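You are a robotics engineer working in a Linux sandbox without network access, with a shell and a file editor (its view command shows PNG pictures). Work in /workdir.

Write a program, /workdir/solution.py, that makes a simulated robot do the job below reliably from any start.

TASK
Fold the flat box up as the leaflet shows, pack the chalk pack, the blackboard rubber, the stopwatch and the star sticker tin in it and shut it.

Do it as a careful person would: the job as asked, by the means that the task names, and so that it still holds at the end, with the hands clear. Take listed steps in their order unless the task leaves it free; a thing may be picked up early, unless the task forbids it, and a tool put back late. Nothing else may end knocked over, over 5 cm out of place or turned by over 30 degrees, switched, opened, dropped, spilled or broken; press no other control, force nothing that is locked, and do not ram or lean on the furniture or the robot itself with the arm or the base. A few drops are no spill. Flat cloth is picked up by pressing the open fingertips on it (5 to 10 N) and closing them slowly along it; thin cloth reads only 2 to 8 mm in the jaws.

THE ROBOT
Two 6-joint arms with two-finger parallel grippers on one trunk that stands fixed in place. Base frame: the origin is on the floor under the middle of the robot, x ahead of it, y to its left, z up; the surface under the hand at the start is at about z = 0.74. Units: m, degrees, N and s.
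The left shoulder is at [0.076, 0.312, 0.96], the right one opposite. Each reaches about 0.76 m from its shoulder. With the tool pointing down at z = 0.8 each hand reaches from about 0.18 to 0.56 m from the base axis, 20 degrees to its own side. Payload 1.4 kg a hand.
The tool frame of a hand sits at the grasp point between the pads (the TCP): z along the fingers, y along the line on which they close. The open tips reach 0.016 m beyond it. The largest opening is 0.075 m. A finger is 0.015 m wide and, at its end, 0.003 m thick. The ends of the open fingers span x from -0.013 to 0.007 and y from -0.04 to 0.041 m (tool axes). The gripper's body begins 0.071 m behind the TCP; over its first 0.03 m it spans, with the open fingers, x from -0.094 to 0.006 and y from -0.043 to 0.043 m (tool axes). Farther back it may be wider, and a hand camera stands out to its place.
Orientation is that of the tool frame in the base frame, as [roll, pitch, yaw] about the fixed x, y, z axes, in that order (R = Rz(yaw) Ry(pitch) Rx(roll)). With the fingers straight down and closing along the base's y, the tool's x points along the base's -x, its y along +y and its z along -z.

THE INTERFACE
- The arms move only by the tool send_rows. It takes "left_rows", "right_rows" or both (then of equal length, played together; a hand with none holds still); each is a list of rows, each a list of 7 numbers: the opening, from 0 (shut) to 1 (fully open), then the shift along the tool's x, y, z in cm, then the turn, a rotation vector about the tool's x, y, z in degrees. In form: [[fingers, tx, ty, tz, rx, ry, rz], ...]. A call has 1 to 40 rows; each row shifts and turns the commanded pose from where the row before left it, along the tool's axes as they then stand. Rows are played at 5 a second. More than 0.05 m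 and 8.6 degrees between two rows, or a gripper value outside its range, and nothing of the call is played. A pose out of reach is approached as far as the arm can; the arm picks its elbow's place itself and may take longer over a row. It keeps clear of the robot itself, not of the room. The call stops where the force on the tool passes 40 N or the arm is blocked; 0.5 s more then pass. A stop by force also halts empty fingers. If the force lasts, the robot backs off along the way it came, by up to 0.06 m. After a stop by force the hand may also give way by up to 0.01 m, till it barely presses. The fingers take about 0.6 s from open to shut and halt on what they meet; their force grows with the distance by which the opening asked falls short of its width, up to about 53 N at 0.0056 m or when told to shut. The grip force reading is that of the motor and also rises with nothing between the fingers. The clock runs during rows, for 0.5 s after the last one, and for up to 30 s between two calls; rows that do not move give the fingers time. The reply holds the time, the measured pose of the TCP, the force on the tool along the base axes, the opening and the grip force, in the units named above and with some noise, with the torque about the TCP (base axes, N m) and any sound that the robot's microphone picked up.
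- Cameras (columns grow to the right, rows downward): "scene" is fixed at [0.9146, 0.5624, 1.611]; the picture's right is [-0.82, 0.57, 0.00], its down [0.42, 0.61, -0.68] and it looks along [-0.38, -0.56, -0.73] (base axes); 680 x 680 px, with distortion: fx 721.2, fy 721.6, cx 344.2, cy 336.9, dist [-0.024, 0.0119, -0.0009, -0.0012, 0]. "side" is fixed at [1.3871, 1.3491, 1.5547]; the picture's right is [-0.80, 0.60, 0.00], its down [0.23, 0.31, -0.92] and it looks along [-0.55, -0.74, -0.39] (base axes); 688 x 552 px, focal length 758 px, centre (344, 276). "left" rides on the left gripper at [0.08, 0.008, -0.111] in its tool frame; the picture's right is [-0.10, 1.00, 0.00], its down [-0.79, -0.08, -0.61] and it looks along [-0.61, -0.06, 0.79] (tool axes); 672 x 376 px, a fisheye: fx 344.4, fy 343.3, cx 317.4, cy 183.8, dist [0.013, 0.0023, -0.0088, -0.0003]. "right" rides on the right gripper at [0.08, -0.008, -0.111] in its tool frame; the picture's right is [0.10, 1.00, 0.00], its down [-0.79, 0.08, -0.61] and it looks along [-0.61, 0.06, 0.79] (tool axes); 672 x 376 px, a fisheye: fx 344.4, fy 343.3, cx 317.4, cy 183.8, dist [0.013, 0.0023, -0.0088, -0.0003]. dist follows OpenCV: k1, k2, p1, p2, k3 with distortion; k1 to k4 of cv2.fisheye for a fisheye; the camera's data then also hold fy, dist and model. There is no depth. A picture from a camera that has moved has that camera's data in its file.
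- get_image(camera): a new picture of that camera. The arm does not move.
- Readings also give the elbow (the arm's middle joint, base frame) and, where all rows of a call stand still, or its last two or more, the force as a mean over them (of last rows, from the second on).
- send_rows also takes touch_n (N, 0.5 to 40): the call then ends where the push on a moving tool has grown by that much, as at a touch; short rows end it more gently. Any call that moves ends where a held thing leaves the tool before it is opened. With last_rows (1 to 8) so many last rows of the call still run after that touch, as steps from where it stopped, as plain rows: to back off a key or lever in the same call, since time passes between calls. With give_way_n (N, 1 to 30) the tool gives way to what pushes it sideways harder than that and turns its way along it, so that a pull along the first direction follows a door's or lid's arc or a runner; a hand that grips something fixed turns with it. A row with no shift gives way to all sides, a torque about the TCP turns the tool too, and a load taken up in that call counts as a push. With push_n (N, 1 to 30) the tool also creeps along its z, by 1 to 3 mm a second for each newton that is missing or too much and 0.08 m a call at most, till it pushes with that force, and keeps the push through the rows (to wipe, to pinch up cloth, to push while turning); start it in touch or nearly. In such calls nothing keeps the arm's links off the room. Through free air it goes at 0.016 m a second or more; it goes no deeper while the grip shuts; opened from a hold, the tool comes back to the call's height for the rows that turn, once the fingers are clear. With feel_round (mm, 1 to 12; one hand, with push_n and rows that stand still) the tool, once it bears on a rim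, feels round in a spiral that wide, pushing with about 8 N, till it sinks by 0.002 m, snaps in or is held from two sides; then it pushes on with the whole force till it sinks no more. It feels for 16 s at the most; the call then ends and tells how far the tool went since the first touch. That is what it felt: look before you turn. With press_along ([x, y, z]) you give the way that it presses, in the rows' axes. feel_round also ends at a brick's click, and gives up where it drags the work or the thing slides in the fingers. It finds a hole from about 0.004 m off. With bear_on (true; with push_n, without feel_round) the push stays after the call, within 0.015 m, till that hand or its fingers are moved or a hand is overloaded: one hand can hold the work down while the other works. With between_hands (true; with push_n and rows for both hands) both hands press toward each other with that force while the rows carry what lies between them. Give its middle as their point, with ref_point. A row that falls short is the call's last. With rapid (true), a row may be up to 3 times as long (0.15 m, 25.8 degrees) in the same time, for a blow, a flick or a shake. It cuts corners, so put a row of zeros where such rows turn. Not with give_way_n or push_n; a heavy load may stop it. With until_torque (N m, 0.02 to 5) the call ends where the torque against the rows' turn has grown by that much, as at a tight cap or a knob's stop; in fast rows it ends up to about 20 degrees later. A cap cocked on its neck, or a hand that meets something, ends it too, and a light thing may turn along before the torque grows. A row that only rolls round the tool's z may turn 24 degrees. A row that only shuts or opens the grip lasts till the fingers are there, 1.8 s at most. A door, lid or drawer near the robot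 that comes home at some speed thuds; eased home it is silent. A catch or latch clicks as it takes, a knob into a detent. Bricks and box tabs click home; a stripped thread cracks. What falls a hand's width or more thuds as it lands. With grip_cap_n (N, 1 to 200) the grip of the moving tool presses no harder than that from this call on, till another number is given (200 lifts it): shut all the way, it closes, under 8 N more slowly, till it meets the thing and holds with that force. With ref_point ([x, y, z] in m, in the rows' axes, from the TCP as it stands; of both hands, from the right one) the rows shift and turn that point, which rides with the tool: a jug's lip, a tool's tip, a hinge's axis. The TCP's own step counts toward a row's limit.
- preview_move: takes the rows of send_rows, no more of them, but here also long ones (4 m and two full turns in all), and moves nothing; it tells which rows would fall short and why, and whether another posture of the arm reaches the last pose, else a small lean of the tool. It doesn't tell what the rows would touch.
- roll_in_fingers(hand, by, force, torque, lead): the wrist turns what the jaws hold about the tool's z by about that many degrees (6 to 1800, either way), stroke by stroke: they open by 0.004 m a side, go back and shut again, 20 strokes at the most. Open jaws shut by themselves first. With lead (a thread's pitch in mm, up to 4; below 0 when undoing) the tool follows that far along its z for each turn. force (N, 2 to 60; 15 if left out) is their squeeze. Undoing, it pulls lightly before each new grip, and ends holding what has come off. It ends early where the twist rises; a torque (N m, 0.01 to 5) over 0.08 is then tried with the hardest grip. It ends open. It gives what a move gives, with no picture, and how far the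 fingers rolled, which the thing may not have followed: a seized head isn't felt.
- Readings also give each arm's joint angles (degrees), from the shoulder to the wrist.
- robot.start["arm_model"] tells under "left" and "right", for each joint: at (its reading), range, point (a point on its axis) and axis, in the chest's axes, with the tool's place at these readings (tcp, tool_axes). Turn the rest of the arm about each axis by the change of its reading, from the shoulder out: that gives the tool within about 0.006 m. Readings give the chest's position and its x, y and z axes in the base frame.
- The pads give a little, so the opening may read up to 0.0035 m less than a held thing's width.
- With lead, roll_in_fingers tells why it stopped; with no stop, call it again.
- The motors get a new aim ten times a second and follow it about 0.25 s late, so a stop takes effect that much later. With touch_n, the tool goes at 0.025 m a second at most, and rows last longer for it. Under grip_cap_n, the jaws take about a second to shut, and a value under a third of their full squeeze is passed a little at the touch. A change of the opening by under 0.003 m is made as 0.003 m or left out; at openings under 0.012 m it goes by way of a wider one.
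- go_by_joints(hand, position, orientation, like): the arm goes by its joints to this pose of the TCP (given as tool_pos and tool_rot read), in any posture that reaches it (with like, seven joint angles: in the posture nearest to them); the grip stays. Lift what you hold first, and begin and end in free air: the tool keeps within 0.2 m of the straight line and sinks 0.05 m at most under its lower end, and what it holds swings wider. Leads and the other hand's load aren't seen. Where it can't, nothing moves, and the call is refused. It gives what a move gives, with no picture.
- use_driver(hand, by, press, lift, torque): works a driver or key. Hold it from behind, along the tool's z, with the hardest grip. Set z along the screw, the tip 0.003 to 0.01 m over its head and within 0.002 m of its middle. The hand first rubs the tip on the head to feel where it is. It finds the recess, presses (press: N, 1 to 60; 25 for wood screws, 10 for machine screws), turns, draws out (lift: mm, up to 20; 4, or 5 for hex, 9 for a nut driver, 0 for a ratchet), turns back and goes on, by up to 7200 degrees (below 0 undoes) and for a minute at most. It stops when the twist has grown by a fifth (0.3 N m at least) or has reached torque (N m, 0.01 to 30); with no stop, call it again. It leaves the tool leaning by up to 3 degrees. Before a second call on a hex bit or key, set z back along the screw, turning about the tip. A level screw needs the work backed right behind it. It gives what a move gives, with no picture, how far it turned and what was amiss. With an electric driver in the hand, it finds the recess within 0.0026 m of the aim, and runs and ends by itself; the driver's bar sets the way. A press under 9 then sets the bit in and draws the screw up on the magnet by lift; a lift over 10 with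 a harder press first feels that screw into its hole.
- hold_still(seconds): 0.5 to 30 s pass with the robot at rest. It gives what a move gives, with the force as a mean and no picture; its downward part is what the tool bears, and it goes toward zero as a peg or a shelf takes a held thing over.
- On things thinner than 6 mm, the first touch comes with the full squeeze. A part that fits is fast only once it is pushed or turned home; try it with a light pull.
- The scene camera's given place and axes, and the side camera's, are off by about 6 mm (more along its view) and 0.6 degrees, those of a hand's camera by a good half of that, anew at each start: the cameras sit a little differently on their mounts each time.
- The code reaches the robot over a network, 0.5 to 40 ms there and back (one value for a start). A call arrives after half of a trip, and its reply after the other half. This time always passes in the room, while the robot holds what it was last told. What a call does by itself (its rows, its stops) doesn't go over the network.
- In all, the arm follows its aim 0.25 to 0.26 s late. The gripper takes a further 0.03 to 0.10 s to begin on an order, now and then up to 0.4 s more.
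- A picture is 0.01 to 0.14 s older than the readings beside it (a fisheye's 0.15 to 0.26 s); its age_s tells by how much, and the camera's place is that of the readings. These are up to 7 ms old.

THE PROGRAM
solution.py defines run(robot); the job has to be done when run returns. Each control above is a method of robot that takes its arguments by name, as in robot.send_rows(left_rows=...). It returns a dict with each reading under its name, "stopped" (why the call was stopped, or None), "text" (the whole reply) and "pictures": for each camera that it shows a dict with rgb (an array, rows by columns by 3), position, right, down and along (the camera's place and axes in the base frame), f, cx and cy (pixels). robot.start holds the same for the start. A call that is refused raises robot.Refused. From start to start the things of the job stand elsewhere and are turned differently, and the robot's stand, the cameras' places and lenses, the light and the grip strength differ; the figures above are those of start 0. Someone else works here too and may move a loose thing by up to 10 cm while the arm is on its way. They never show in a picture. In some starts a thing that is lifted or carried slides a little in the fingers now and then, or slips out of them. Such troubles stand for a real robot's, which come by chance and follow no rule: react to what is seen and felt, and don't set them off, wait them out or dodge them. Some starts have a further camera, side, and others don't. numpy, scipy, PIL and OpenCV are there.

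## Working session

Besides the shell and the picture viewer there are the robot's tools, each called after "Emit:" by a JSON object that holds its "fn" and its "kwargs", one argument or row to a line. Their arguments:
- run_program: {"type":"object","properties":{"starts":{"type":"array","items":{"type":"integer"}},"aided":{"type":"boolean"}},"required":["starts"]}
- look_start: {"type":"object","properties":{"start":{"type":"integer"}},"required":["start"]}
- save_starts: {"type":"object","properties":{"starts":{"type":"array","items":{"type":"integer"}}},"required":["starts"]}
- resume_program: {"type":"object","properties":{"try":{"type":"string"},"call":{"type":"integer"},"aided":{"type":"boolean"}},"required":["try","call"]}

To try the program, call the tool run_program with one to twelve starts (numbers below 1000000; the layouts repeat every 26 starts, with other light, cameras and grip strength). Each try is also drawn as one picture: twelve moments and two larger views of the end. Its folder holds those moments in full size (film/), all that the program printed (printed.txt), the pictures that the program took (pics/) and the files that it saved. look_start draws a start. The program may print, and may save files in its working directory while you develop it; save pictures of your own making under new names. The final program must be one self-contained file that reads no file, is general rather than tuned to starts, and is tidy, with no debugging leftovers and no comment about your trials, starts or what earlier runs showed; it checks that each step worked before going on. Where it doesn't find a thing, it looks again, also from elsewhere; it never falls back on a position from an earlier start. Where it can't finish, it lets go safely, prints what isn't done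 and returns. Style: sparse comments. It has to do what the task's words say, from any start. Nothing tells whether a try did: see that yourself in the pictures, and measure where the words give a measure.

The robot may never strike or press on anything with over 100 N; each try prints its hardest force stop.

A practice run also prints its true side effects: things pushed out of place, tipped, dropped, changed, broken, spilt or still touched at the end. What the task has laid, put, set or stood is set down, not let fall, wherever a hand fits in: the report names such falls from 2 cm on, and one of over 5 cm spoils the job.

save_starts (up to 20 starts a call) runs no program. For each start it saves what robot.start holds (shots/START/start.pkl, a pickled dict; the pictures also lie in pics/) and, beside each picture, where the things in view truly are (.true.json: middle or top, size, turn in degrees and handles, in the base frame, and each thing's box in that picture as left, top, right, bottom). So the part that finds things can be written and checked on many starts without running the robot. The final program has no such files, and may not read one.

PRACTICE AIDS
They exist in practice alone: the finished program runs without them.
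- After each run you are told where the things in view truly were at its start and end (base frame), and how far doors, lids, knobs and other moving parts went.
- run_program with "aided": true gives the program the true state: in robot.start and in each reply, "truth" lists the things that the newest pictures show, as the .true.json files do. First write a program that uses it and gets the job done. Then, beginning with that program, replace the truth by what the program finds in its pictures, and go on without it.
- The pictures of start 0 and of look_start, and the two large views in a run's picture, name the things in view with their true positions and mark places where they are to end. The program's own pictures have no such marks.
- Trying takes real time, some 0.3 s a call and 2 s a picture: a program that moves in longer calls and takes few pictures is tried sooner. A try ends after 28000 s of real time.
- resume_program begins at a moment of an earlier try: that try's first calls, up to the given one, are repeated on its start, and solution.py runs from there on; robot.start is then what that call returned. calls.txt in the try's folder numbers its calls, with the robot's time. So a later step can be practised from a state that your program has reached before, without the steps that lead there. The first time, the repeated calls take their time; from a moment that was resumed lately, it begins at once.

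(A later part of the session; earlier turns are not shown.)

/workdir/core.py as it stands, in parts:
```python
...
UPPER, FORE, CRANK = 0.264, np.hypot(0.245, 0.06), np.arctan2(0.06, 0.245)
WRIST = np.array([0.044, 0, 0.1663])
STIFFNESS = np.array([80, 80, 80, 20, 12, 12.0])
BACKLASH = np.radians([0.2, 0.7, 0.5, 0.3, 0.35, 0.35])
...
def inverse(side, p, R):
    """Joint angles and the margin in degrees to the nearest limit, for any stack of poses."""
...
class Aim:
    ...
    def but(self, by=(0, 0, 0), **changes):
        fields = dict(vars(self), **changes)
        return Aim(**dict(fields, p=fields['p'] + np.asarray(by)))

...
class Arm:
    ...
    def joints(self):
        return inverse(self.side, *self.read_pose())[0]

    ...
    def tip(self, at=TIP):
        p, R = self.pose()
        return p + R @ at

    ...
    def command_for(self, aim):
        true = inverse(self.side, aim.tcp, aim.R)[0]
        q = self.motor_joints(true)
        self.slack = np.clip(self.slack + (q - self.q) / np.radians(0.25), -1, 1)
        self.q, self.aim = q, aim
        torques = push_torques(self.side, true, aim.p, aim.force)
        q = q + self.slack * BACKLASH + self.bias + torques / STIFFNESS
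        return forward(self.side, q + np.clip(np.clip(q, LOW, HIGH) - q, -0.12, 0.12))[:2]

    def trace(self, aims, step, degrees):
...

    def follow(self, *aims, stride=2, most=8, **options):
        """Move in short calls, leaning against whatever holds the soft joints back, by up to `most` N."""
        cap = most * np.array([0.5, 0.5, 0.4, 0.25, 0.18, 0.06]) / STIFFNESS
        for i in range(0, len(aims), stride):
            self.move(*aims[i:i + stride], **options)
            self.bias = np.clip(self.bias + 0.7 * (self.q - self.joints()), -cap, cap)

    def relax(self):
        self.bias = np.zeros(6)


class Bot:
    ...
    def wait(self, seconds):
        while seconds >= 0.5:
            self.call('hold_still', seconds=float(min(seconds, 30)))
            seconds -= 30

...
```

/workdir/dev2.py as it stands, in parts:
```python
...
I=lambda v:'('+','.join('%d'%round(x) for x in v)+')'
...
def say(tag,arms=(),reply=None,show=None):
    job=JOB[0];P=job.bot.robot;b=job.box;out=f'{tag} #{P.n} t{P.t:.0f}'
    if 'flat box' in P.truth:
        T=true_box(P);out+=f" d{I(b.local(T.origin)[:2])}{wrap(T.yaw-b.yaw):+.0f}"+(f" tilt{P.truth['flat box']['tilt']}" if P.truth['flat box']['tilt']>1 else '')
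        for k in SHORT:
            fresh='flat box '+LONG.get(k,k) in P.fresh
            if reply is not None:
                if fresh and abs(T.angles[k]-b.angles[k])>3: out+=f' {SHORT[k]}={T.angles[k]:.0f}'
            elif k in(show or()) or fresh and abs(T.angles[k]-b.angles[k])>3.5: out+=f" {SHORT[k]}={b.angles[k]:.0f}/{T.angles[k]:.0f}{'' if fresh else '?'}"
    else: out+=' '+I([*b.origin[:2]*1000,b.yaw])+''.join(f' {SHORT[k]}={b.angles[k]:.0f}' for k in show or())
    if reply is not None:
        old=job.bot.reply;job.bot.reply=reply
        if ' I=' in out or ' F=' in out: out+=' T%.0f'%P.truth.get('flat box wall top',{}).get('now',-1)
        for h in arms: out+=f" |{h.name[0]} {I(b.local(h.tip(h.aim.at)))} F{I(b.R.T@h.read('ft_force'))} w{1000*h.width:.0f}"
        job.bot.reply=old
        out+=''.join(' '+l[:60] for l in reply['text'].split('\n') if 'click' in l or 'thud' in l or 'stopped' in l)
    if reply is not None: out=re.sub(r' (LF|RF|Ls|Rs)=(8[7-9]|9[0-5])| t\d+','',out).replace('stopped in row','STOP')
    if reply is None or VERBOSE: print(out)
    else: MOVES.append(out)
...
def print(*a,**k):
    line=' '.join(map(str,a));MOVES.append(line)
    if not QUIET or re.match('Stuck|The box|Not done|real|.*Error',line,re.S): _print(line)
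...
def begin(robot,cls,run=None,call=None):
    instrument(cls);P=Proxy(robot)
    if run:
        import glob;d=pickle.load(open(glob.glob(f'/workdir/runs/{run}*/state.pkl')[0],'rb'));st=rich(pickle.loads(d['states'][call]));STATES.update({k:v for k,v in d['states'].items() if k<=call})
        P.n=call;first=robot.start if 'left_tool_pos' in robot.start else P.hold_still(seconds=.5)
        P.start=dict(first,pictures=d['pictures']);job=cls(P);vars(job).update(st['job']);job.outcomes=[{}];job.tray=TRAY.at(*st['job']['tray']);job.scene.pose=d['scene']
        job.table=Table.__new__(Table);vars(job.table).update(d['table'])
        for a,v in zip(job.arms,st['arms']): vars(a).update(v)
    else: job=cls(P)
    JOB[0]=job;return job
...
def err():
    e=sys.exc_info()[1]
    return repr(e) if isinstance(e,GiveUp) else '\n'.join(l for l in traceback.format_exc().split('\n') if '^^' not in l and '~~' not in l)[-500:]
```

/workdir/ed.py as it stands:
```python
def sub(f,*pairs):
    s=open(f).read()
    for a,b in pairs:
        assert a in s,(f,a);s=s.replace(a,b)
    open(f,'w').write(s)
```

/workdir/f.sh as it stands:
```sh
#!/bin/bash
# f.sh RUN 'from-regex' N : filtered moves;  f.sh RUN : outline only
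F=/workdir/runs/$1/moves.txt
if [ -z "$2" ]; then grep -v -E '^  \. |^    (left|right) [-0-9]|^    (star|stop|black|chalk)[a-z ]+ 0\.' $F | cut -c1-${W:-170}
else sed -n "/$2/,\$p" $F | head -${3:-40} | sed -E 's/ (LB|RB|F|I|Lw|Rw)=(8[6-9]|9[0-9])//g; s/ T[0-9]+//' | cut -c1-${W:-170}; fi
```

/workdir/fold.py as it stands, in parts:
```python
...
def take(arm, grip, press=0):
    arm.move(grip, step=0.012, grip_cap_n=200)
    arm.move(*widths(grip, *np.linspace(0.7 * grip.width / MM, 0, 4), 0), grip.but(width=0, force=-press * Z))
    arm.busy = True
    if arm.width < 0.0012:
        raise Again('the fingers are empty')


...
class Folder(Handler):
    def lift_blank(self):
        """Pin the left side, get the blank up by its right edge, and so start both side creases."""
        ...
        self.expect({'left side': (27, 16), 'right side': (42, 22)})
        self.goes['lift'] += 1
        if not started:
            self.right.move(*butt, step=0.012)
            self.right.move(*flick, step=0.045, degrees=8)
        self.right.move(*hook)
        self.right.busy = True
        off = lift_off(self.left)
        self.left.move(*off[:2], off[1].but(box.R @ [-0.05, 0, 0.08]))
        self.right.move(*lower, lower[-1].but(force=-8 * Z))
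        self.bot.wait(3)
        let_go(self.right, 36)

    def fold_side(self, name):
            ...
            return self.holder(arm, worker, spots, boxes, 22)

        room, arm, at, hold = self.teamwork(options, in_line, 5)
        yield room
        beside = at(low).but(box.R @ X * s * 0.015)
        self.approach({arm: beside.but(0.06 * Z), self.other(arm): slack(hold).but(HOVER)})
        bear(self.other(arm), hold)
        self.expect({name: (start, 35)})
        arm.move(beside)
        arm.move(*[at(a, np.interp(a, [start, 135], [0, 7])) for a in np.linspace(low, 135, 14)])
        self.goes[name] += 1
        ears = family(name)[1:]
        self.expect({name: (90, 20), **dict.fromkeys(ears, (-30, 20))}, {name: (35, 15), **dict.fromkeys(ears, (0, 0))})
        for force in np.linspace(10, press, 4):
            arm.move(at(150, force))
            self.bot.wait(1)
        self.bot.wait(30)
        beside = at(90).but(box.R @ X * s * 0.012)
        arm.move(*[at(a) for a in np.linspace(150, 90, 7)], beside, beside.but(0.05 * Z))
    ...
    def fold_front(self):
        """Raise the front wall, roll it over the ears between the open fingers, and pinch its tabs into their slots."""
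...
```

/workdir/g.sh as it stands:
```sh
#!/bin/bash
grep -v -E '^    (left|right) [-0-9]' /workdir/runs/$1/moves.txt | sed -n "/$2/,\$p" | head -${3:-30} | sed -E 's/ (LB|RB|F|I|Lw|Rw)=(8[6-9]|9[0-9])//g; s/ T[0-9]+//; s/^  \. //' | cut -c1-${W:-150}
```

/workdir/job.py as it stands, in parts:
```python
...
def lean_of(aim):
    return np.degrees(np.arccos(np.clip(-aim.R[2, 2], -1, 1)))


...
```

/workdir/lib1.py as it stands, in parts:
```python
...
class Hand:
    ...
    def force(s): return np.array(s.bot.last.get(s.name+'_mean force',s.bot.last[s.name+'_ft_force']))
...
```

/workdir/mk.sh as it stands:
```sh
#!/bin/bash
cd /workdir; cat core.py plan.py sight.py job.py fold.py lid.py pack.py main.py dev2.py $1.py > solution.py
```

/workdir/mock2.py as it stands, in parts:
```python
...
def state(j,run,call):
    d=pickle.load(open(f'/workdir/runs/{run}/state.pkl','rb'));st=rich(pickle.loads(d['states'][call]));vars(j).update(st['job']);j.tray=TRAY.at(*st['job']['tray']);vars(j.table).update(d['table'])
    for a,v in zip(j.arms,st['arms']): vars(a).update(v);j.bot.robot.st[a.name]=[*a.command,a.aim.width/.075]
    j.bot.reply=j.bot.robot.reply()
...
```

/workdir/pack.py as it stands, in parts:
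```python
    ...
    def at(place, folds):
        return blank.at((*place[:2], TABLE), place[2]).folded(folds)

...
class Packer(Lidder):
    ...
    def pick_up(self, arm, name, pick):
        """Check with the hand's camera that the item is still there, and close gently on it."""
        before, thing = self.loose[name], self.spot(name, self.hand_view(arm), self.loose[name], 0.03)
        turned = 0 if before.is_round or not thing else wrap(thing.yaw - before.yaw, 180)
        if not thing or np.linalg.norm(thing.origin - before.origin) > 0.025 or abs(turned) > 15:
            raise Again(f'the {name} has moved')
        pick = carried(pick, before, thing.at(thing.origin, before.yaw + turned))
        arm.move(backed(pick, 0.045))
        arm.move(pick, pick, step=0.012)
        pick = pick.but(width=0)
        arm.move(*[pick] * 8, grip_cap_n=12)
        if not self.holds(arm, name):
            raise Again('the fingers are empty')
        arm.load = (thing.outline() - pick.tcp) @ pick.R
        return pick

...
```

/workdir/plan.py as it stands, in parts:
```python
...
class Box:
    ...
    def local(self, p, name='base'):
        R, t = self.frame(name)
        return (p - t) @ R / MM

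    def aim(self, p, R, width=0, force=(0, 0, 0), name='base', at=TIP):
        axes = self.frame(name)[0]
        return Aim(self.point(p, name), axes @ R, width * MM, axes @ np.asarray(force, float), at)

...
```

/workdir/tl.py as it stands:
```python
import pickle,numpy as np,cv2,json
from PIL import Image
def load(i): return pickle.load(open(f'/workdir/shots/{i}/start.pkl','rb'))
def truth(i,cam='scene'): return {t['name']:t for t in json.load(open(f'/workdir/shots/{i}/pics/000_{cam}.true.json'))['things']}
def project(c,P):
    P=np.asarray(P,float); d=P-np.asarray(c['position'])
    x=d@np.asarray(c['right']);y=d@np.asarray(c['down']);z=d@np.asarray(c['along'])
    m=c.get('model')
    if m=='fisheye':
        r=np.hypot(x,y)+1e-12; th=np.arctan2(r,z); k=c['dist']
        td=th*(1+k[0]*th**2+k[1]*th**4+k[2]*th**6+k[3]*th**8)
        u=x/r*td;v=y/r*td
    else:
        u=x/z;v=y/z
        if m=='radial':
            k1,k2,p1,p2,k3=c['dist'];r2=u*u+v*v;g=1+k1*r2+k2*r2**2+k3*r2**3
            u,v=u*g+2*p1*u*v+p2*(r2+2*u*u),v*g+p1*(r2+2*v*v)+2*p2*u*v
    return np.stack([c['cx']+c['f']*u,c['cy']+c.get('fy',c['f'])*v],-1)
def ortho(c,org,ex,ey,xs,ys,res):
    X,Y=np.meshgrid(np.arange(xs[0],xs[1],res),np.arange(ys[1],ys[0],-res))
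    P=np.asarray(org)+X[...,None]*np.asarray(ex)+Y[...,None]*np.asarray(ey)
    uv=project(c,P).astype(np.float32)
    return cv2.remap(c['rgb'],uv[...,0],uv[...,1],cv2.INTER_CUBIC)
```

```bash
cd /workdir && export OMP_NUM_THREADS=1 OPENBLAS_NUM_THREADS=1 && python mock2.py "state(j,'088_start33',112);BENDS.clear();[0 for _ in j.lift_blank()]" 7 2>&1 | tail -8| cut -c1-200; grep -n -A3 "look v3 s0.80 (380" runs/088_start33/moves.txt | cut -c1-150
```

```text
7:Traceback (most recent call last):
  File "/workdir/mock2.py", line 93, in one
    try: exec(sys.argv[1],dict(globals(),j=j,n=n))
         ~~~~^^^^^^^^^^^^^^^^^^^^^^^^^^^^^^^^^^^^^
  File "<string>", line 1, in <module>
  File "<string>", line 1583, in lift_blank
KeyError: 'lift'
 [5c 0e 0s]
40:  look v3 s0.80 (380,-144,-131) #112 t190 d(-7,13)-0
41-    right 20 19 1
42-    right 20 19 1
43-  . #114 d(-7,13)-0 |l (-130,37,77) F(3,-12,0) w0
```

```bash
cd /workdir && export OMP_NUM_THREADS=1 OPENBLAS_NUM_THREADS=1 && python - <<'E'
from ed import sub
sub('mock2.py',("vars(j).update(st['job']);","vars(j).update(st['job']);j.goes=Counter(j.goes);"))
sub('dev2.py',("job.outcomes=[{}];","job.outcomes=[{}];job.goes=Counter(job.goes);"))
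E
for a in "088_start33 112 7" "088_start47 84 21" "088_start47 156 21"  "088_start42 112 16" "088_start41 112 15"; do set -- $a; python mock2.py "state(j,'$1',$2);BENDS.clear();[0 for _ in j.lift_blank()];j.out+=str([round(min(b for b in BENDS if b[1]==h)[0]) for h in 'lr'])" $3 2>&1 | tail -1| cut -c1-200; done
```

```text
7:[25, 66] [26c 0e 1s]
21:[21, 61] [26c 0e 1s]
21:[24, 58] [22c 0e 1s]
16:[53, 57] [26c 0e 1s]
 [4c 0e 0s]
```

```bash
cd /workdir && export OMP_NUM_THREADS=1 OPENBLAS_NUM_THREADS=1 && for a in "088_start33 112 7" "088_start33 143 7" "088_start47 84 21" "088_start47 156 21" "088_start47 211 21"  "088_start42 112 16" ; do set -- $a; python mock2.py "state(j,'$1',$2);BENDS.clear();[0 for _ in j.lift_blank()];a=j.left;q=a.q;p,R,P,A=forward(1,q);J=np.vstack([np.cross(A,p-P).T,A.T]);j.out+=I(np.degrees(q))+I(j.box.local(a.aim.p))+str(np.linalg.norm(np.linalg.inv(J.T)[:3],axis=0).round(1))+str(round(lean_of(a.aim)))" $3 2>&1 | tail -1| cut -c1-200; done
```

```text
7:(25,70,39,53,63,59)(-178,21,59)[ 1.8  8.8 17.6  9.3  0.6  2. ]30 [26c 0e 1s]
7:(27,66,39,56,63,-29)(-174,-4,62)[ 1.9  9.  17.9  9.5  0.6  2. ]30 [22c 0e 1s]
21:(26,65,41,62,75,57)(-175,23,65)[ 1.9  8.2 16.4  8.6  0.4  1.9]15 [26c 0e 1s]
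21:(26,64,43,61,76,57)(-178,-2,65)[ 1.9  7.8 15.4  8.2  0.4  1.9]15 [22c 0e 1s]
21:(27,59,53,56,76,58)(-179,-2,66)[ 2.   6.1 11.7  6.4  0.4  2. ]15 [22c 0e 1s]
16:(31,50,74,26,83,5)(-173,15,61)[2.  4.4 7.7 4.6 1.  1.8]30 [26c 0e 1s]
```

```bash
cd /workdir && cat x5.py; cat > x6.py <<'E'
def run(robot):
    global VERBOSE
    job=begin(robot,Packer,'088_start33',112);VERBOSE=True
    def show(tag):
        a=job.left;r=job.bot.reply
        print(tag,'t%.1f'%r['time_s'],'q',np.degrees(a.joints()).round(1),'cmd',np.degrees(inverse(1,*a.command)[0]).round(1),'F',r['left_ft_force'],'z',round(1000*(a.tip()[2]-.74)),'ang',r.get('left_joint angles'))
    mv=job.left.move;n=[0]
    def move(*a,**k):
        mv(*a,**k);show('moved')
        if len(a)==3 and a[-1].p[2]>.78:
            for i in range(8): job.bot.wait(.5);show('hold')
    job.left.move=move
    try:
        for _ in job.lift_blank(): pass
    except Exception: print(err())
    show('end')
    for i in range(4): job.bot.wait(.5);show('hold')
E
./mk.sh x6
```

```text
def run(robot):
    global VERBOSE
    job=begin(robot,Packer,'082_start6',1136);job.tray_home=None
    try:
        job.achieve('shutting the lid', job.shut_lid, lambda now: now['back'] + now['lid'] > 176 and now['tuck'] > 80, LAST_PLACE, 1)
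    except Exception: print(err())
    finally: finish(job)
```

Emit:
{"fn": "resume_program", "kwargs": {
  "try": "088_start33",
  "call": 112,
  "aided": true
}}

```text
start 33: the program ran to its end; ended at 240 s after 35 calls; force stops 1, the hardest at 40 N; side effects: none; picture: runs/089_start33/film.png
truly, at the start (base frame, m): flat box middle [0.325, -0.154, 0.741], turned -119.0 degrees; chalk pack middle [0.546, 0.146, 0.754], turned 79.0 degrees; flat box inside top [0.326, -0.155, 0.743], turned -119.0 degrees; blackboard rubber middle [0.637, 0.126, 0.754], turned 72.0 degrees; stopwatch middle [0.571, 0.256, 0.753], turned 86.0 degrees; star sticker tin middle [0.663, 0.233, 0.753], turned 61.0 degrees; flat box front wall middle [0.227, -0.1, 0.741], turned to -0.0 degrees (shut 90.0, open 0.0); flat box left side middle [0.385, -0.043, 0.741], turned to 0.0 degrees (shut 90.0, open 0.0); flat box wall top middle [0.203, -0.087, 0.741], turned to -0.0 degrees (shut 90.0, open 0.0); flat box left front ear middle [0.287, 0.011, 0.741], turned to -0.0 degrees (shut 90.0, open 0.0); flat box inner wall middle [0.179, -0.074, 0.741], turned to -0.0 degrees (shut 90.0, open 0.0); flat box back wall middle [0.422, -0.207, 0.741], turned to -0.0 degrees (shut 90.0, open 0.0); flat box left back ear middle [0.482, -0.097, 0.741], turned to 0.0 degrees (shut 90.0, open 0.0); flat box right side middle [0.264, -0.264, 0.741], turned to 0.0 degrees (shut 90.0, open 0.0); flat box right front ear middle [0.165, -0.21, 0.741], turned to -0.0 degrees (shut 90.0, open 0.0); flat box right back ear middle [0.361, -0.318, 0.741], turned to 0.0 degrees (shut 90.0, open 0.0)
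truly, at the end (base frame, m): flat box middle [0.399, -0.139, 0.741], turned -132.0 degrees; chalk pack middle [0.546, 0.146, 0.754], turned 79.0 degrees; flat box inside top [0.4, -0.141, 0.743], turned -132.0 degrees; blackboard rubber middle [0.637, 0.126, 0.754], turned 72.0 degrees; stopwatch middle [0.571, 0.256, 0.753], turned 86.0 degrees; star sticker tin middle [0.663, 0.233, 0.753], turned 61.0 degrees; flat box left side middle [0.482, -0.047, 0.751], turned to 22.2 degrees (shut 90.0, open 0.0); flat box right side middle [0.32, -0.228, 0.759], turned to 46.4 degrees (shut 90.0, open 0.0); flat box right back ear middle [0.402, -0.302, 0.759], turned to -0.4 degrees (shut 90.0, open 0.0); flat box left front ear middle [0.398, 0.028, 0.751], turned to 0.4 degrees (shut 90.0, open 0.0); flat box left back ear middle [0.564, -0.121, 0.751], turned to 0.4 degrees (shut 90.0, open 0.0); flat box back wall middle [0.482, -0.214, 0.742], turned to 0.7 degrees (shut 90.0, open 0.0); flat box right front ear middle [0.236, -0.153, 0.759], turned to -0.4 degrees (shut 90.0, open 0.0); flat box right lid wing middle [0.486, -0.373, 0.742], turned to 0.0 degrees (shut 90.0, open 0.0); flat box front wall middle [0.316, -0.065, 0.742], turned to 0.6 degrees (shut 90.0, open 0.0); flat box wall top middle [0.295, -0.047, 0.742], turned to -0.1 degrees (shut 90.0, open 0.0)
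truly, parts that move: flat box front wall turns from 90 (shut) to 0 (open) degrees: -0 at the start, -0 to 0.9 on the way, 0.6 at the end; flat box left side turns from 90 (shut) to 0 (open) degrees: 0 at the start, 0 to 46 on the way, 22.2 at the end; flat box wall top turns from 90 (shut) to 0 (open) degrees: -0 at the start, -0.1 to -0 on the way, -0.1 at the end; flat box left front ear turns from 90 (shut) to 0 (open) degrees: -0 at the start, -0 to 0.4 on the way, 0.4 at the end; flat box inner wall turns from 90 (shut) to 0 (open) degrees: -0 at the start, -0 to -0 on the way, -0 at the end; flat box back wall turns from 90 (shut) to 0 (open) degrees: -0 at the start, -0 to 15.5 on the way, 0.7 at the end; flat box left back ear turns from 90 (shut) to 0 (open) degrees: 0 at the start, 0 to 0.5 on the way, 0.4 at the end; flat box right side turns from 90 (shut) to 0 (open) degrees: 0 at the start, 0 to 84.6 on the way, 46.4 at the end
 Ls=46 Rs=6 B=16 Lw=7 |l (-122,32,-5) F(0,0,19) w0 |r (23,48,182) F(-3,4,0) w2
  . #130 d(-58,11)-0 tilt51 Rs=7 B=4 |l (-171,36,99) F(4,-11,2) w0 |r (20,47,188) F(0,1,0) w2
moved t217.3 q [25.7 72.3 25.  61.8 62.8 59.7] cmd [25.3 78.5 15.4 67.7 62.4 59.3] F [-11.0, 4.2, 1.7] z 99 ang [25.7, 72.1, 0.0, 25.3, 61.6, 62.8, 59.8]
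hold t218.3 q [25.6 73.1 25.3 62.3 62.8 59.7] cmd [25.3 78.5 15.4 67.7 62.4 59.3] F [-9.3, 4.0, 0.4] z 91 ang [25.6, 73.1, 0.0, 25.4, 62.3, 62.8, 59.8]
hold t219.8 q [25.7 74.9 28.2 63.9 62.8 59.9] cmd [25.3 78.5 15.4 67.7 62.4 59.3] F [10.3, -4.7, -1.8] z 60 ang [25.7, 74.8, 0.0, 28.4, 63.9, 62.8, 59.8]
hold t220.8 q [25.7 75.3 28.7 63.5 62.8 59.8] cmd [25.3 78.5 15.4 67.7 62.4 59.3] F [8.9, -4.4, -2.5] z 54 ang [25.7, 75.3, 0.0, 28.6, 63.6, 62.8, 59.8]
hold t221.8 q [25.7 75.3 28.7 63.5 62.8 59.8] cmd [25.3 78.5 15.4 67.7 62.4 59.3] F [9.8, -4.2, -1.4] z 54 ang [25.7, 75.3, 0.0, 28.6, 63.6, 62.8, 59.8]
hold t222.8 q [25.7 75.3 28.7 63.5 62.8 59.8] cmd [25.3 78.5 15.4 67.7 62.4 59.3] F [10.9, -4.8, -1.5] z 54 ang [25.7, 75.3, 0.0, 28.6, 63.6, 62.8, 59.8]
hold t223.9 q [25.7 75.3 28.6 63.6 62.7 59.8] cmd [25.3 78.5 15.4 67.7 62.4 59.3] F [9.5, -4.7, -1.5] z 55 ang [25.7, 75.3, 0.0, 28.7, 63.5, 62.8, 59.8]
hold t224.9 q [25.7 75.3 28.6 63.6 62.7 59.8] cmd [25.3 78.5 15.4 67.7 62.4 59.3] F [10.1, -4.2, -1.3] z 55 ang [25.7, 75.3, 0.0, 28.7, 63.5, 62.8, 59.8]
hold t225.9 q [25.7 75.3 28.5 63.6 62.7 59.8] cmd [25.3 78.5 15.4 67.7 62.4 59.3] F [9.3, -5.2, -2.3] z 55 ang [25.7, 75.3, 0.0, 28.7, 63.5, 62.8, 59.8]
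  . #140 d(-2,12)-0 Ls=22 Rs=84 |r (107,47,12) F(3,-2,5) w2
  . #141 d(-2,12)-0 Ls=22 Rs=85 |r (107,46,12) F(2,-1,4) w2
  . #143 d(-17,11)-0 Ls=22 Rs=46 |r (113,46,73) F(-3,1,-2) w36
end t235.6 q [25.7 75.1 28.8 63.5 62.8 59.8] cmd [25.3 78.5 15.4 67.7 62.4 59.3] F [7.5, -3.1, -0.7] z 56 ang [25.7, 75.0, 0.0, 28.9, 63.4, 62.8, 59.8]
hold t236.6 q [25.7 75.1 28.7 63.5 62.8 59.8] cmd [25.3 78.5 15.4 67.7 62.4 59.3] F [9.5, -3.3, -1.0] z 56 ang [25.7, 75.0, 0.0, 28.9, 63.4, 62.8, 59.8]
hold t237.6 q [25.7 75.3 28.3 63.7 62.8 59.8] cmd [25.3 78.5 15.4 67.7 62.4 59.3] F [7.2, -3.8, -1.7] z 56 ang [25.7, 75.0, 0.0, 28.9, 63.4, 62.8, 59.8]
hold t238.7 q [25.7 75.3 28.3 63.8 62.8 59.8] cmd [25.3 78.5 15.4 67.7 62.4 59.3] F [7.7, -3.5, -1.3] z 56 ang [25.7, 75.0, 0.0, 28.9, 63.4, 62.8, 59.8]
hold t239.7 q [25.7 75.3 28.3 63.8 62.8 59.8] cmd [25.3 78.5 15.4 67.7 62.4 59.3] F [8.0, -2.5, -1.5] z 56 ang [25.7, 75.0, 0.0, 28.9, 63.4, 62.8, 59.8]
```

```bash
cd /workdir && export OMP_NUM_THREADS=1 OPENBLAS_NUM_THREADS=1 && python - <<'E'
from ed import sub
sub('core.py',("""        q = q + self.slack * BACKLASH + self.bias + torques / STIFFNESS
""","""        q = q + self.slack * BACKLASH + self.bias + torques / STIFFNESS
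        q += max(STRAIGHTEST - q[2], 0) * np.array([0, -0.49, 1, -0.51, 0, 0])
"""),
("WRIST = np.array","STRAIGHTEST = np.radians(31)  # a straighter elbow makes the arm unsteady and its force reading wild\nWRIST = np.array"),
("""    def follow(self, *aims, stride=2, most=8, **options):
        \"\"\"Move in short calls, leaning against whatever holds the soft joints back, by up to `most` N.\"\"\"
        cap = most * np.array([0.5, 0.5, 0.4, 0.25, 0.18, 0.06]) / STIFFNESS
        for i in range(0, len(aims), stride):
            self.move(*aims[i:i + stride], **options)
            self.bias = np.clip(self.bias + 0.7 * (self.q - self.joints()), -cap, cap)
""","""    def insist(self, most):
        \"\"\"Lean against whatever holds the soft joints back, by up to `most` N.\"\"\"
        cap = most * np.array([0.5, 0.5, 0.4, 0.25, 0.18, 0.06]) / STIFFNESS
        self.bias = np.clip(self.bias + 0.7 * (self.q - self.joints()), -cap, cap)

    def follow(self, *aims, stride=2, most=8, **options):
        for i in range(0, len(aims), stride):
            self.move(*aims[i:i + stride], **options)
            self.insist(most)

    def settle(self, within=0.005):
        \"\"\"Nudge a free hand to its aim; friction stops it short.\"\"\"
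        for _ in range(2):
            if np.linalg.norm(self.tip(self.aim.at) - self.aim.p) > within and not self.aim.force.any():
                self.insist(5)
                self.move(self.aim)
        self.relax()
"""))
sub('fold.py',("off[1].but(box.R @ [-0.05, 0, 0.08])","off[1].but(box.R @ [-0.025, -0.04, 0.07])"),
("""    arm.move(grip, step=0.012, grip_cap_n=200)
""","""    arm.move(grip, step=0.012, grip_cap_n=200)
    arm.settle(0.007)
"""),
("""        arm.move(beside)
        arm.move(*[at(a, np.interp""","""        arm.move(beside)
        arm.settle()
        arm.move(*[at(a, np.interp"""))
sub('pack.py',("""        arm.move(pick, pick, step=0.012)
""","""        arm.move(pick, pick, step=0.012)
        arm.settle()
"""))
sub('dev2.py',("""out+=f" |{h.name[0]} {I(b.local(h.tip(h.aim.at)))} F""","""out+=f" |{h.name[0]} {I(b.local(h.tip(h.aim.at)))}{'e'+I(b.R.T@e*1000) if np.linalg.norm(e:=h.tip(h.aim.at)-h.aim.p)>.005 and h.aim.p[2]<.8 else ''} F"""))
E
./f.sh 088_start41 | cut -c1-170 | sed -n '/rfe\|right front ear/,/back wall/p'; ./f.sh 088_start41 | cut -c1-170 | sed -n '/stopwatch/,/rubber/p';  ./f.sh 088_start51 | cut -c1-170 | sed -n '/creasing/,/left wing/p'
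```

```text
folding in the right front ear at (392,-102,230)
  look v2 s0.85 (382,-104,-142) #287 t398 d(-10,6)+1
  look v3 s0.87 (382,-104,-142) #314 t429 d(-10,6)+1 RF=54/55
  look v3 s0.87 (382,-104,-142) #342 t492 d(-11,7)+0 RF=89/83
folding in the left front ear at (382,-104,218)
  look v3 s0.89 (383,-105,-142) #369 t527 d(-10,6)+1 LF=55/55 RF=89/83
  look v3 s0.86 (383,-106,-142) #397 t590 d(-10,7)+1 LF=82/83 RF=88/83
folding in the right back ear at (383,-106,218)
  look v3 s0.83 (387,-105,-141) #425 t650 d(-9,7)+1 RB=91/90
folding in the left back ear at (387,-105,219)
  look v2 s0.85 (374,-107,-151) #442 t676 d(-11,6)+1
  look v3 s0.84 (373,-107,-151) #470 t731 d(-11,5)+1 LB=92/90
starting the front wall at (373,-107,209)
  look v3 s0.82 (374,-106,-151) #500 t766 d(-11,5)+1 F=21/20
locking the front wall at (374,-106,209)
  look v2 s0.83 (388,-91,-155) #517 t795 d(-9,5)+1
    stopped in row 7 (right hand): the force on the tool passed its limit at 40 N (the readings are from after the stop); the commanded pose is now the measured one
  look v3 s0.79 (387,-92,-155) #538 t820 d(-11,4)+1
    left hand : row 8, 9 (row 8:  meet the other arm [('(36,49,71,59,89,65)', 59, -25)] ['(36,51,72,55,89,65)', '(51,16,115,35,95,-48)']
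    left hand : row 1, 2, 3, 4, 5, 6, 7, 8, 9, 10, 11 (row 1:  meet the other arm [('(36,51,73,55,89,65)', 66, 19)] ['(36,51,73,55,89,65)', '(57,13,136,19,96,-43)']
    left hand : row 1, 2, 3, 4, 5, 6, 7, 8, 9, 10, 11 (row 1:  meet the other arm [('(36,51,73,55,89,65)', 66, 19)] ['(36,51,73,55,89,65)', '(57,13,136,19,96,-43)']
    left hand : row 1, 2, 3, 4, 5, 6, 7, 8, 9, 10, 11 (row 1:  meet the other arm [('(36,51,73,55,89,65)', 66, 19)] ['(36,51,73,55,89,65)', '(57,13,136,19,96,-43)']
    left hand : row 1, 2, 3, 4, 5, 6, 7, 8, 9, 10, 11 (row 1:  meet the other arm [('(36,51,73,55,89,65)', 66, 19)] ['(36,51,73,55,89,65)', '(57,13,136,19,96,-43)']
    left hand : row 1, 2, 3, 4, 5, 6, 7, 8, 9, 10, 11 (row 1:  meet the other arm [('(36,51,73,55,89,65)', 66, 19)] ['(36,51,73,55,89,65)', '(57,13,136,19,96,-43)']
    left hand : row 1, 2, 3, 4, 5, 6, 7, 8, 9, 10, 11 (row 1:  meet the other arm [('(36,51,73,55,89,65)', 66, 19)] ['(36,51,73,55,89,65)', '(57,13,136,19,96,-43)']
  look v4 s0.68 (388,-88,-155) #661 t921 d(-18,4)-1 Ls=89/90 Rs=89/89 LF=77/90 RF=81/90 F=86/90 I=71/89
  look v2 s0.75 (398,-84,-157) #670 t940 d(-7,3)+2 LF=77/90 RF=80/90 I=75/89
    the box has moved
  look v2 s0.77 (398,-83,-157) #677 t946 d(-7,4)+2 Rs=86/89 LF=77/90 RF=81/90 I=76/89
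  look v2 s0.72 (368,-110,-138) #694 t966 d(-8,8)+1 Rs=86/89 LF=78/90 RF=81/90 I=77/89
  look v3 s0.74 (366,-111,-137) #759 t1025 d(-11,7)+0 Ls=88/90 Rs=91/89 LF=90/90 RF=90/90 F=91/89 I=90/90
folding up the back wall at (366,-111,223)
real s 2363 cpu 223 s lb:d rs:c rfe:c! lfe:! lbe:c fw:ccc!!! bw:c rw:c t:c lw:c sst:c ps:! sl:s
packing the stopwatch at (350,-96,247)
    stopwatch 16 28
    stopped in row 3 (left hand): the held thing left the tool; the commanded pose is now the measured one
  look v3 s0.73 (351,-95,-113) #1083 t1483 d(-4,9)+1
    stopwatch 15 28
  look v3 s0.78 (348,-96,-113) #1119 t1516 d(-6,11)+1
packing the blackboard rubber at (348,-96,247)
creasing the tuck at (368,-104,207)
  look v3 s0.80 (369,-106,-154) #814 t1251 d(8,5)-1 B=30/34? lid=6/6 tk=73/74
  look v3 s0.76 (370,-108,-154) #848 t1301 d(8,5)-1 B=36/34? lid=7/7 tk=103/104
folding in the left wing at (370,-108,206)
```

```bash
cd /workdir && W=175 ./g.sh 088_start41 'locking the front' 75 | grep -v 'meet the other' | awk 'NR>7' | sed -E 's/ (Ls|Rs|LF|RF)=[0-9]+//g'; W=175 ./g.sh 088_start51 'creasing the tuck' 18
```

```text
  look v2 s0.83 (388,-91,-155) #517 t795 d(-9,5)+1
#519 d(-9,5)+1 |l (-38,-218,76) F(0,-1,1) w0
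#521 d(-9,5)+1 |r (0,48,76) F(-4,0,-1) w0
#525 d(-9,5)+1 |r (1,48,4) F(0,0,0) w0 STOP 7 (right hand): the force on the tool passed 
    stopped in row 7 (right hand): the force on the tool passed its limit at 40 N (the readings are from after the stop); the commanded pose is now the measured one
#527 d(-9,5)+1 |l (-37,-231,103) F(0,0,-2) w13
#529 d(-9,5)+1 |l (-35,-233,123) F(1,0,-2) w13
#531 d(-10,4)+1 |r (1,48,48) F(-1,0,-4) w12
#533 d(-10,4)+1 |r (2,47,117) F(0,1,-3) w12
  look v3 s0.79 (387,-92,-155) #538 t820 d(-11,4)+1
#540 d(-11,4)+1 |l (-59,-217,72) F(3,-3,1) w0
#542 d(-11,4)+1 |r (1,50,77) F(-1,0,0) w0
#546 d(-11,4)+1 |r (2,50,3) F(-1,0,7) w0
#548 d(-11,4)+1 |r (3,50,0) F(-2,1,20) w0
#550 d(-11,4)+1 |l (-57,-209,12) F(-1,0,3) w0 |r (3,50,0) F(-2,0,18) w0
#552 d(-10,5)+1 F=30 I=0 |l (-63,-174,35) F(0,-4,-1) w0 |r (3,51,0) F(-2,0,19) w0
#554 d(-10,5)+1 F=42 I=3 |l (-63,-156,55) F(-1,-2,-1) w15 |r (3,51,0) F(-2,0,20) w0
#556 d(-10,5)+1 F=52 I=5 |l (-60,-140,70) F(-1,-2,-3) w38 |r (3,51,0) F(-2,1,18) w0
#558 d(-10,5)+1 F=64 I=6 |l (-51,-121,82) F(1,-7,1) w62 |r (3,50,0) F(-1,1,19) w0
#560 d(-10,5)+1 F=78 I=6 |l (-42,-100,86) F(0,-3,1) w62 |r (3,50,0) F(-1,-1,19) w0
#562 d(-10,5)+1 F=82 I=6 |l (-39,-94,87) F(2,-7,0) w62 |r (3,50,0) F(-1,1,20) w0
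#564 d(-10,5)+1 I=8 |l (-37,-78,89) F(2,-9,0) w62 |r (3,50,0) F(-1,0,19) w0
#566 d(-10,5)+1 I=16 |l (-37,-67,84) F(0,-6,4) w62 |r (3,50,0) F(-1,1,18) w0
#568 d(-10,5)+1 I=27 |l (-37,-55,73) F(2,-5,6) w62 |r (3,50,0) F(-2,0,19) w0
#570 d(-10,5)+1 |l (-37,-49,59) F(1,-4,6) w56 |r (3,50,0) F(-1,0,18) w0
#572 d(-10,5)+1 I=47 |l (-38,-48,46) F(4,-5,5) w47 |r (3,50,0) F(-1,1,20) w0
#574 d(-10,5)+1 I=50 |l (-38,-48,43) F(4,-7,5) w44 |r (3,50,0) F(-1,0,18) w0
#576 d(-10,5)+1 I=54 |l (-38,-51,38) F(4,-8,5) w36 |r (3,50,0) F(-1,1,19) w0
#578 d(-10,5)+1 I=56 |l (-38,-55,37) F(4,-9,9) w32 |r (3,50,0) F(-2,0,18) w0
#580 d(-10,5)+1 I=59 |l (-37,-54,35) F(1,-3,11) w31 |r (3,50,0) F(-1,1,19) w0
#582 d(-10,5)+1 I=74 |l (-38,-86,10) F(2,-3,7) w32 |r (3,50,0) F(-1,1,19) w0
#584 d(-10,5)+1 I=81 |l (-39,-91,1) F(2,-6,6) w29 |r (3,50,0) F(0,0,20) w0
#586 d(-10,5)+1 |l (-40,-85,1) F(1,1,0) w14 |r (2,49,4) F(0,0,3) w0 STOP 4 (left hand): the held thing left the tool; 
#588 d(-10,5)+1 |l (-41,-87,2) F(-1,4,-1) w13 |r (3,50,0) F(2,1,19) w0
#590 d(-11,6)+1 |l (-41,-83,2) F(-2,6,-1) w9 |r (3,50,0) F(2,0,21) w0
#592 d(-11,6)+1 |l (-41,-89,1) F(4,-3,1) w13 |r (3,50,0) F(2,0,21) w0
#594 d(-10,5)+1 |l (-41,-83,2) F(-3,7,-1) w8 |r (3,50,0) F(2,0,20) w0
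#596 d(-10,5)+1 |l (-41,-83,2) F(-2,6,1) w8 |r (3,51,83) F(2,1,-3) w0
#598 d(-11,3)+1 |l (-41,-85,2) F(-2,5,1) w8 |r (66,-7,198) F(-5,-1,1) w0
#600 d(-9,1)-1 |l (-41,-86,2) F(-2,3,1) w8 |r (69,-55,124) F(1,8,17) w0
#602 d(-9,1)-1 |l (-42,-86,1) F(-1,2,1) w8 |r (65,-53,103) F(11,9,36) w0
#604 d(-9,1)-1 |l (-42,-86,2) F(-2,3,1) w8 |r (75,-48,99) F(4,3,4) w0
#606 d(-9,1)-1 |l (-42,-86,2) F(-2,4,0) w8 |r (81,-50,93) F(2,1,11) w0
#608 d(-10,-1)-1 |l (-43,-95,2) F(2,-4,2) w12 |r (83,-50,91) F(2,1,11) w0
#610 d(-12,-1)-0 |l (-43,-88,2) F(-3,4,0) w8 |r (95,-51,76) F(0,0,2) w0
#612 d(-12,-1)-0 |l (-43,-88,2) F(-1,4,0) w8 |r (104,-52,66) F(-1,0,4) w0
#614 d(-12,-1)-0 |l (-43,-95,2) F(3,-5,0) w12 |r (105,-52,66) F(0,0,2) w0
#616 d(-12,-1)-0 |l (-43,-88,2) F(1,3,0) w8 |r (105,-52,65) F(1,0,2) w0
#618 d(-13,-1)-0 |l (-43,-88,2) F(-1,3,1) w8 |r (110,-54,62) F(0,-1,5) w0
#620 d(-13,-1)-0 |l (-43,-95,2) F(4,-6,0) w12 |r (110,-54,62) F(-1,0,5) w0
#622 d(-13,0)+0 |l (-44,-88,2) F(-3,5,0) w8 |r (111,-55,61) F(1,0,4) w0
#624 d(-13,0)+0 |l (-44,-88,2) F(-3,3,2) w8 |r (129,-48,47) F(4,1,1) w0
#626 d(-13,-2)+0 |l (-43,-94,4) F(2,-5,0) w12 |r (130,-48,47) F(1,0,1) w0
#628 d(-13,0)+0 |l (-45,-90,41) F(2,-4,-1) w30 |r (130,-48,47) F(2,0,2) w0
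#630 d(-13,0)+0 |l (-46,-90,41) F(0,1,0) w42 |r (130,-48,47) F(2,1,1) w0
#632 d(-13,0)+0 |r (149,-47,27) F(-4,-1,-2) w0
#640 d(-13,3)+0 |l (-47,-84,55) F(0,1,0) w42
#643 d(-13,3)+0 |l (-48,-84,55) F(0,0,0) w42
#646 d(-13,3)+0 |l (-48,-84,55) F(0,-1,-1) w42
#649 d(-13,3)+0 |l (-48,-84,55) F(0,1,-1) w42
#652 d(-13,3)+0 |l (-48,-84,55) F(1,0,0) w42
#655 d(-13,3)+0 |l (-48,-84,55) F(0,0,-1) w42
creasing the tuck at (368,-104,207)
#776 d(7,5)-2 |l (-164,-337,204) F(-4,3,3) w30
#778 d(7,5)-1 |r (44,-11,200) F(5,1,-2) w40
#780 d(7,5)-2 |r (82,147,204) F(-6,1,1) w40
#782 d(7,5)-2 |l (-51,-82,90) F(0,-4,0) w36
#784 d(7,5)-2 |r (12,264,201) F(7,-7,-3) w50
#788 d(7,5)-2 |l (-50,-82,25) F(0,-1,1) w36
#790 d(7,7)-2 |l (-49,-83,23) F(0,2,8) w9
#792 d(7,7)-2 lid=7 tk=88 |l (-49,-83,23) F(0,2,8) w9 |r (2,233,167) F(0,0,3) w50
#794 d(7,7)-2 lid=7 tk=80 |l (-49,-83,23) F(-2,2,8) w9 |r (2,223,160) F(-6,4,0) w50
#796 d(7,7)-2 lid=10 |l (-49,-83,23) F(-1,3,8) w9 |r (1,119,204) F(-5,4,3) w50
#798 d(7,7)-2 lid=12 tk=118 |l (-49,-83,23) F(0,1,9) w9 |r (1,116,196) F(-2,3,4) w39
#800 d(7,7)-2 lid=7 tk=84 |l (-49,-83,23) F(1,2,9) w9 |r (2,112,182) F(-3,1,1) w30
#802 d(7,7)-2 B=34 lid=7 tk=80 |l (-49,-83,23) F(-1,1,8) w9 |r (2,116,166) F(0,1,1) w22
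#804 d(7,7)-2 B=34 lid=7 tk=80 |l (-49,-83,23) F(0,1,9) w9 |r (3,132,156) F(-1,0,2) w0
#805 d(7,7)-2 B=34 lid=7 tk=80 |l (-49,-83,23) F(1,1,8) w9
#807 d(7,7)-2 lid=6 tk=74 |l (-49,-83,23) F(-1,0,9) w9 |r (1,249,167) F(5,-4,-2) w70
#809 d(7,6)-2 lid=6 tk=74 |l (-51,-82,79) F(0,0,-2) w30
```

```bash
cd /workdir && export OMP_NUM_THREADS=1 OPENBLAS_NUM_THREADS=1 && sed -n '/^def arm_balls/,/^class Sweep/p' plan.py; grep -n "RADII\b.*=\|^HAND\|^PALM\|^FINGERS\|^BEHIND\|^ABOVE" plan.py; sed -n '/look v3 s0.79 (387,-92/,+3p' runs/088_start41/moves.txt | cut -c1-100; cat > t6.py <<'E'
wt=j.wall_top
def wt2(p):
    a,r=wt(p);j.out+=f"\n top {I(j.box.local(a.p))} cam{I([np.degrees(np.arctan2(*(j.box.R.T@a.R[:,0])[1::-1]))])} lean{lean_of(a):.0f} room {1000*r:.0f} pinchcam {I(j.box.R.T@p.R[:,0])}";return a,r
j.wall_top=wt2;j.bot.robot.least=.008
[0 for _ in j.fold_front()]
E
python mock2.py "state(j,'088_start41',538)
$(cat t6.py)" 15 | cut -c1-200; for r in runs/08[78]_*; do echo -n "$(basename $r): "; awk '/^locking/{p=1} /^folding up the back/{p=0} p' $r/moves.txt | grep -E 'click' | grep -oE '\|r \([-0-9]+,[-0-9]+,[-0-9]+\) F\([-0-9,]+\)' | paste -sd' '; done
```

```text
def arm_balls(side, q, width):
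    p, R, joints, axes = forward(side, q)
    finger = FINGER_BALLS[:, :3] + width[..., None, None] / 2 * Y
    hand = np.concatenate([finger, finger * [1, -1, 1], HAND_BALLS[:, :3] + 0 * p[..., None, :]], -2)
    balls, across = [p[..., None, :] + hand @ np.swapaxes(R, -1, -2)], axes[..., 1, :]
    for j, link in LINK_BALLS.items():
        along = unit(joints[..., j + 1, :] - joints[..., j, :])
        balls.append(joints[..., [j], :] + link[:, :3] @ np.stack([along, side * across, np.cross(along, across)], -2))
    return np.concatenate(balls, -2)


class Sweep:
92:HAND_BALLS = np.array([[-72, 22, -78, 25], [-72, -22, -78, 25], [-18, 22, -78, 25], [-18, -22, -78, 25], [-92, 31, -72, 10],
97:RADII = np.concatenate([FINGER_BALLS, FINGER_BALLS, HAND_BALLS, *LINK_BALLS.values()])[:, 3]
98:FINGERS, BEHIND_FINGERS, PALM, HAND = slice(0, 24), slice(24, None), slice(24, 38), slice(0, 38)
99:ABOVE_PADS = [*range(5, 12), *range(17, 34)]
  look v3 s0.79 (387,-92,-155) #538 t820 d(-11,4)+1
    left 20 22 -21
    left 20 19 6
    left 20 22 8
15:
 top (80,-83,53) cam(75) lean12 room 5 pinchcam (1,0,0)
 top (80,-83,53) cam(76) lean24 room -15 pinchcam (-1,0,0)
 top (80,-83,53) cam(75) lean12 room 8 pinchcam (1,0,0) [91c 0e 1s]
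087_start28: |r (5,28,1) F(-3,3,22)
087_start29: |r (86,-79,51) F(1,-1,17)
087_start30: |r (2,53,0) F(-2,2,19)
087_start33: |r (73,-80,52) F(-1,-2,18)
087_start34: |r (85,-79,53) F(-1,-1,15)
087_start38: |r (87,-82,53) F(0,2,16)
087_start39: |r (85,-81,53) F(2,0,19)
087_start44: |r (85,-80,50) F(0,0,15)
088_start33: 
088_start41: |r (86,-85,53) F(2,-1,19)
088_start42: |r (86,-83,52) F(0,2,17)
088_start43: |r (85,-83,51) F(1,0,17)
088_start44: |r (83,-82,48) F(3,0,21)
088_start47: 
088_start49: |r (3,52,1) F(1,1,22)
088_start51: |r (85,-81,52) F(1,0,18)
```

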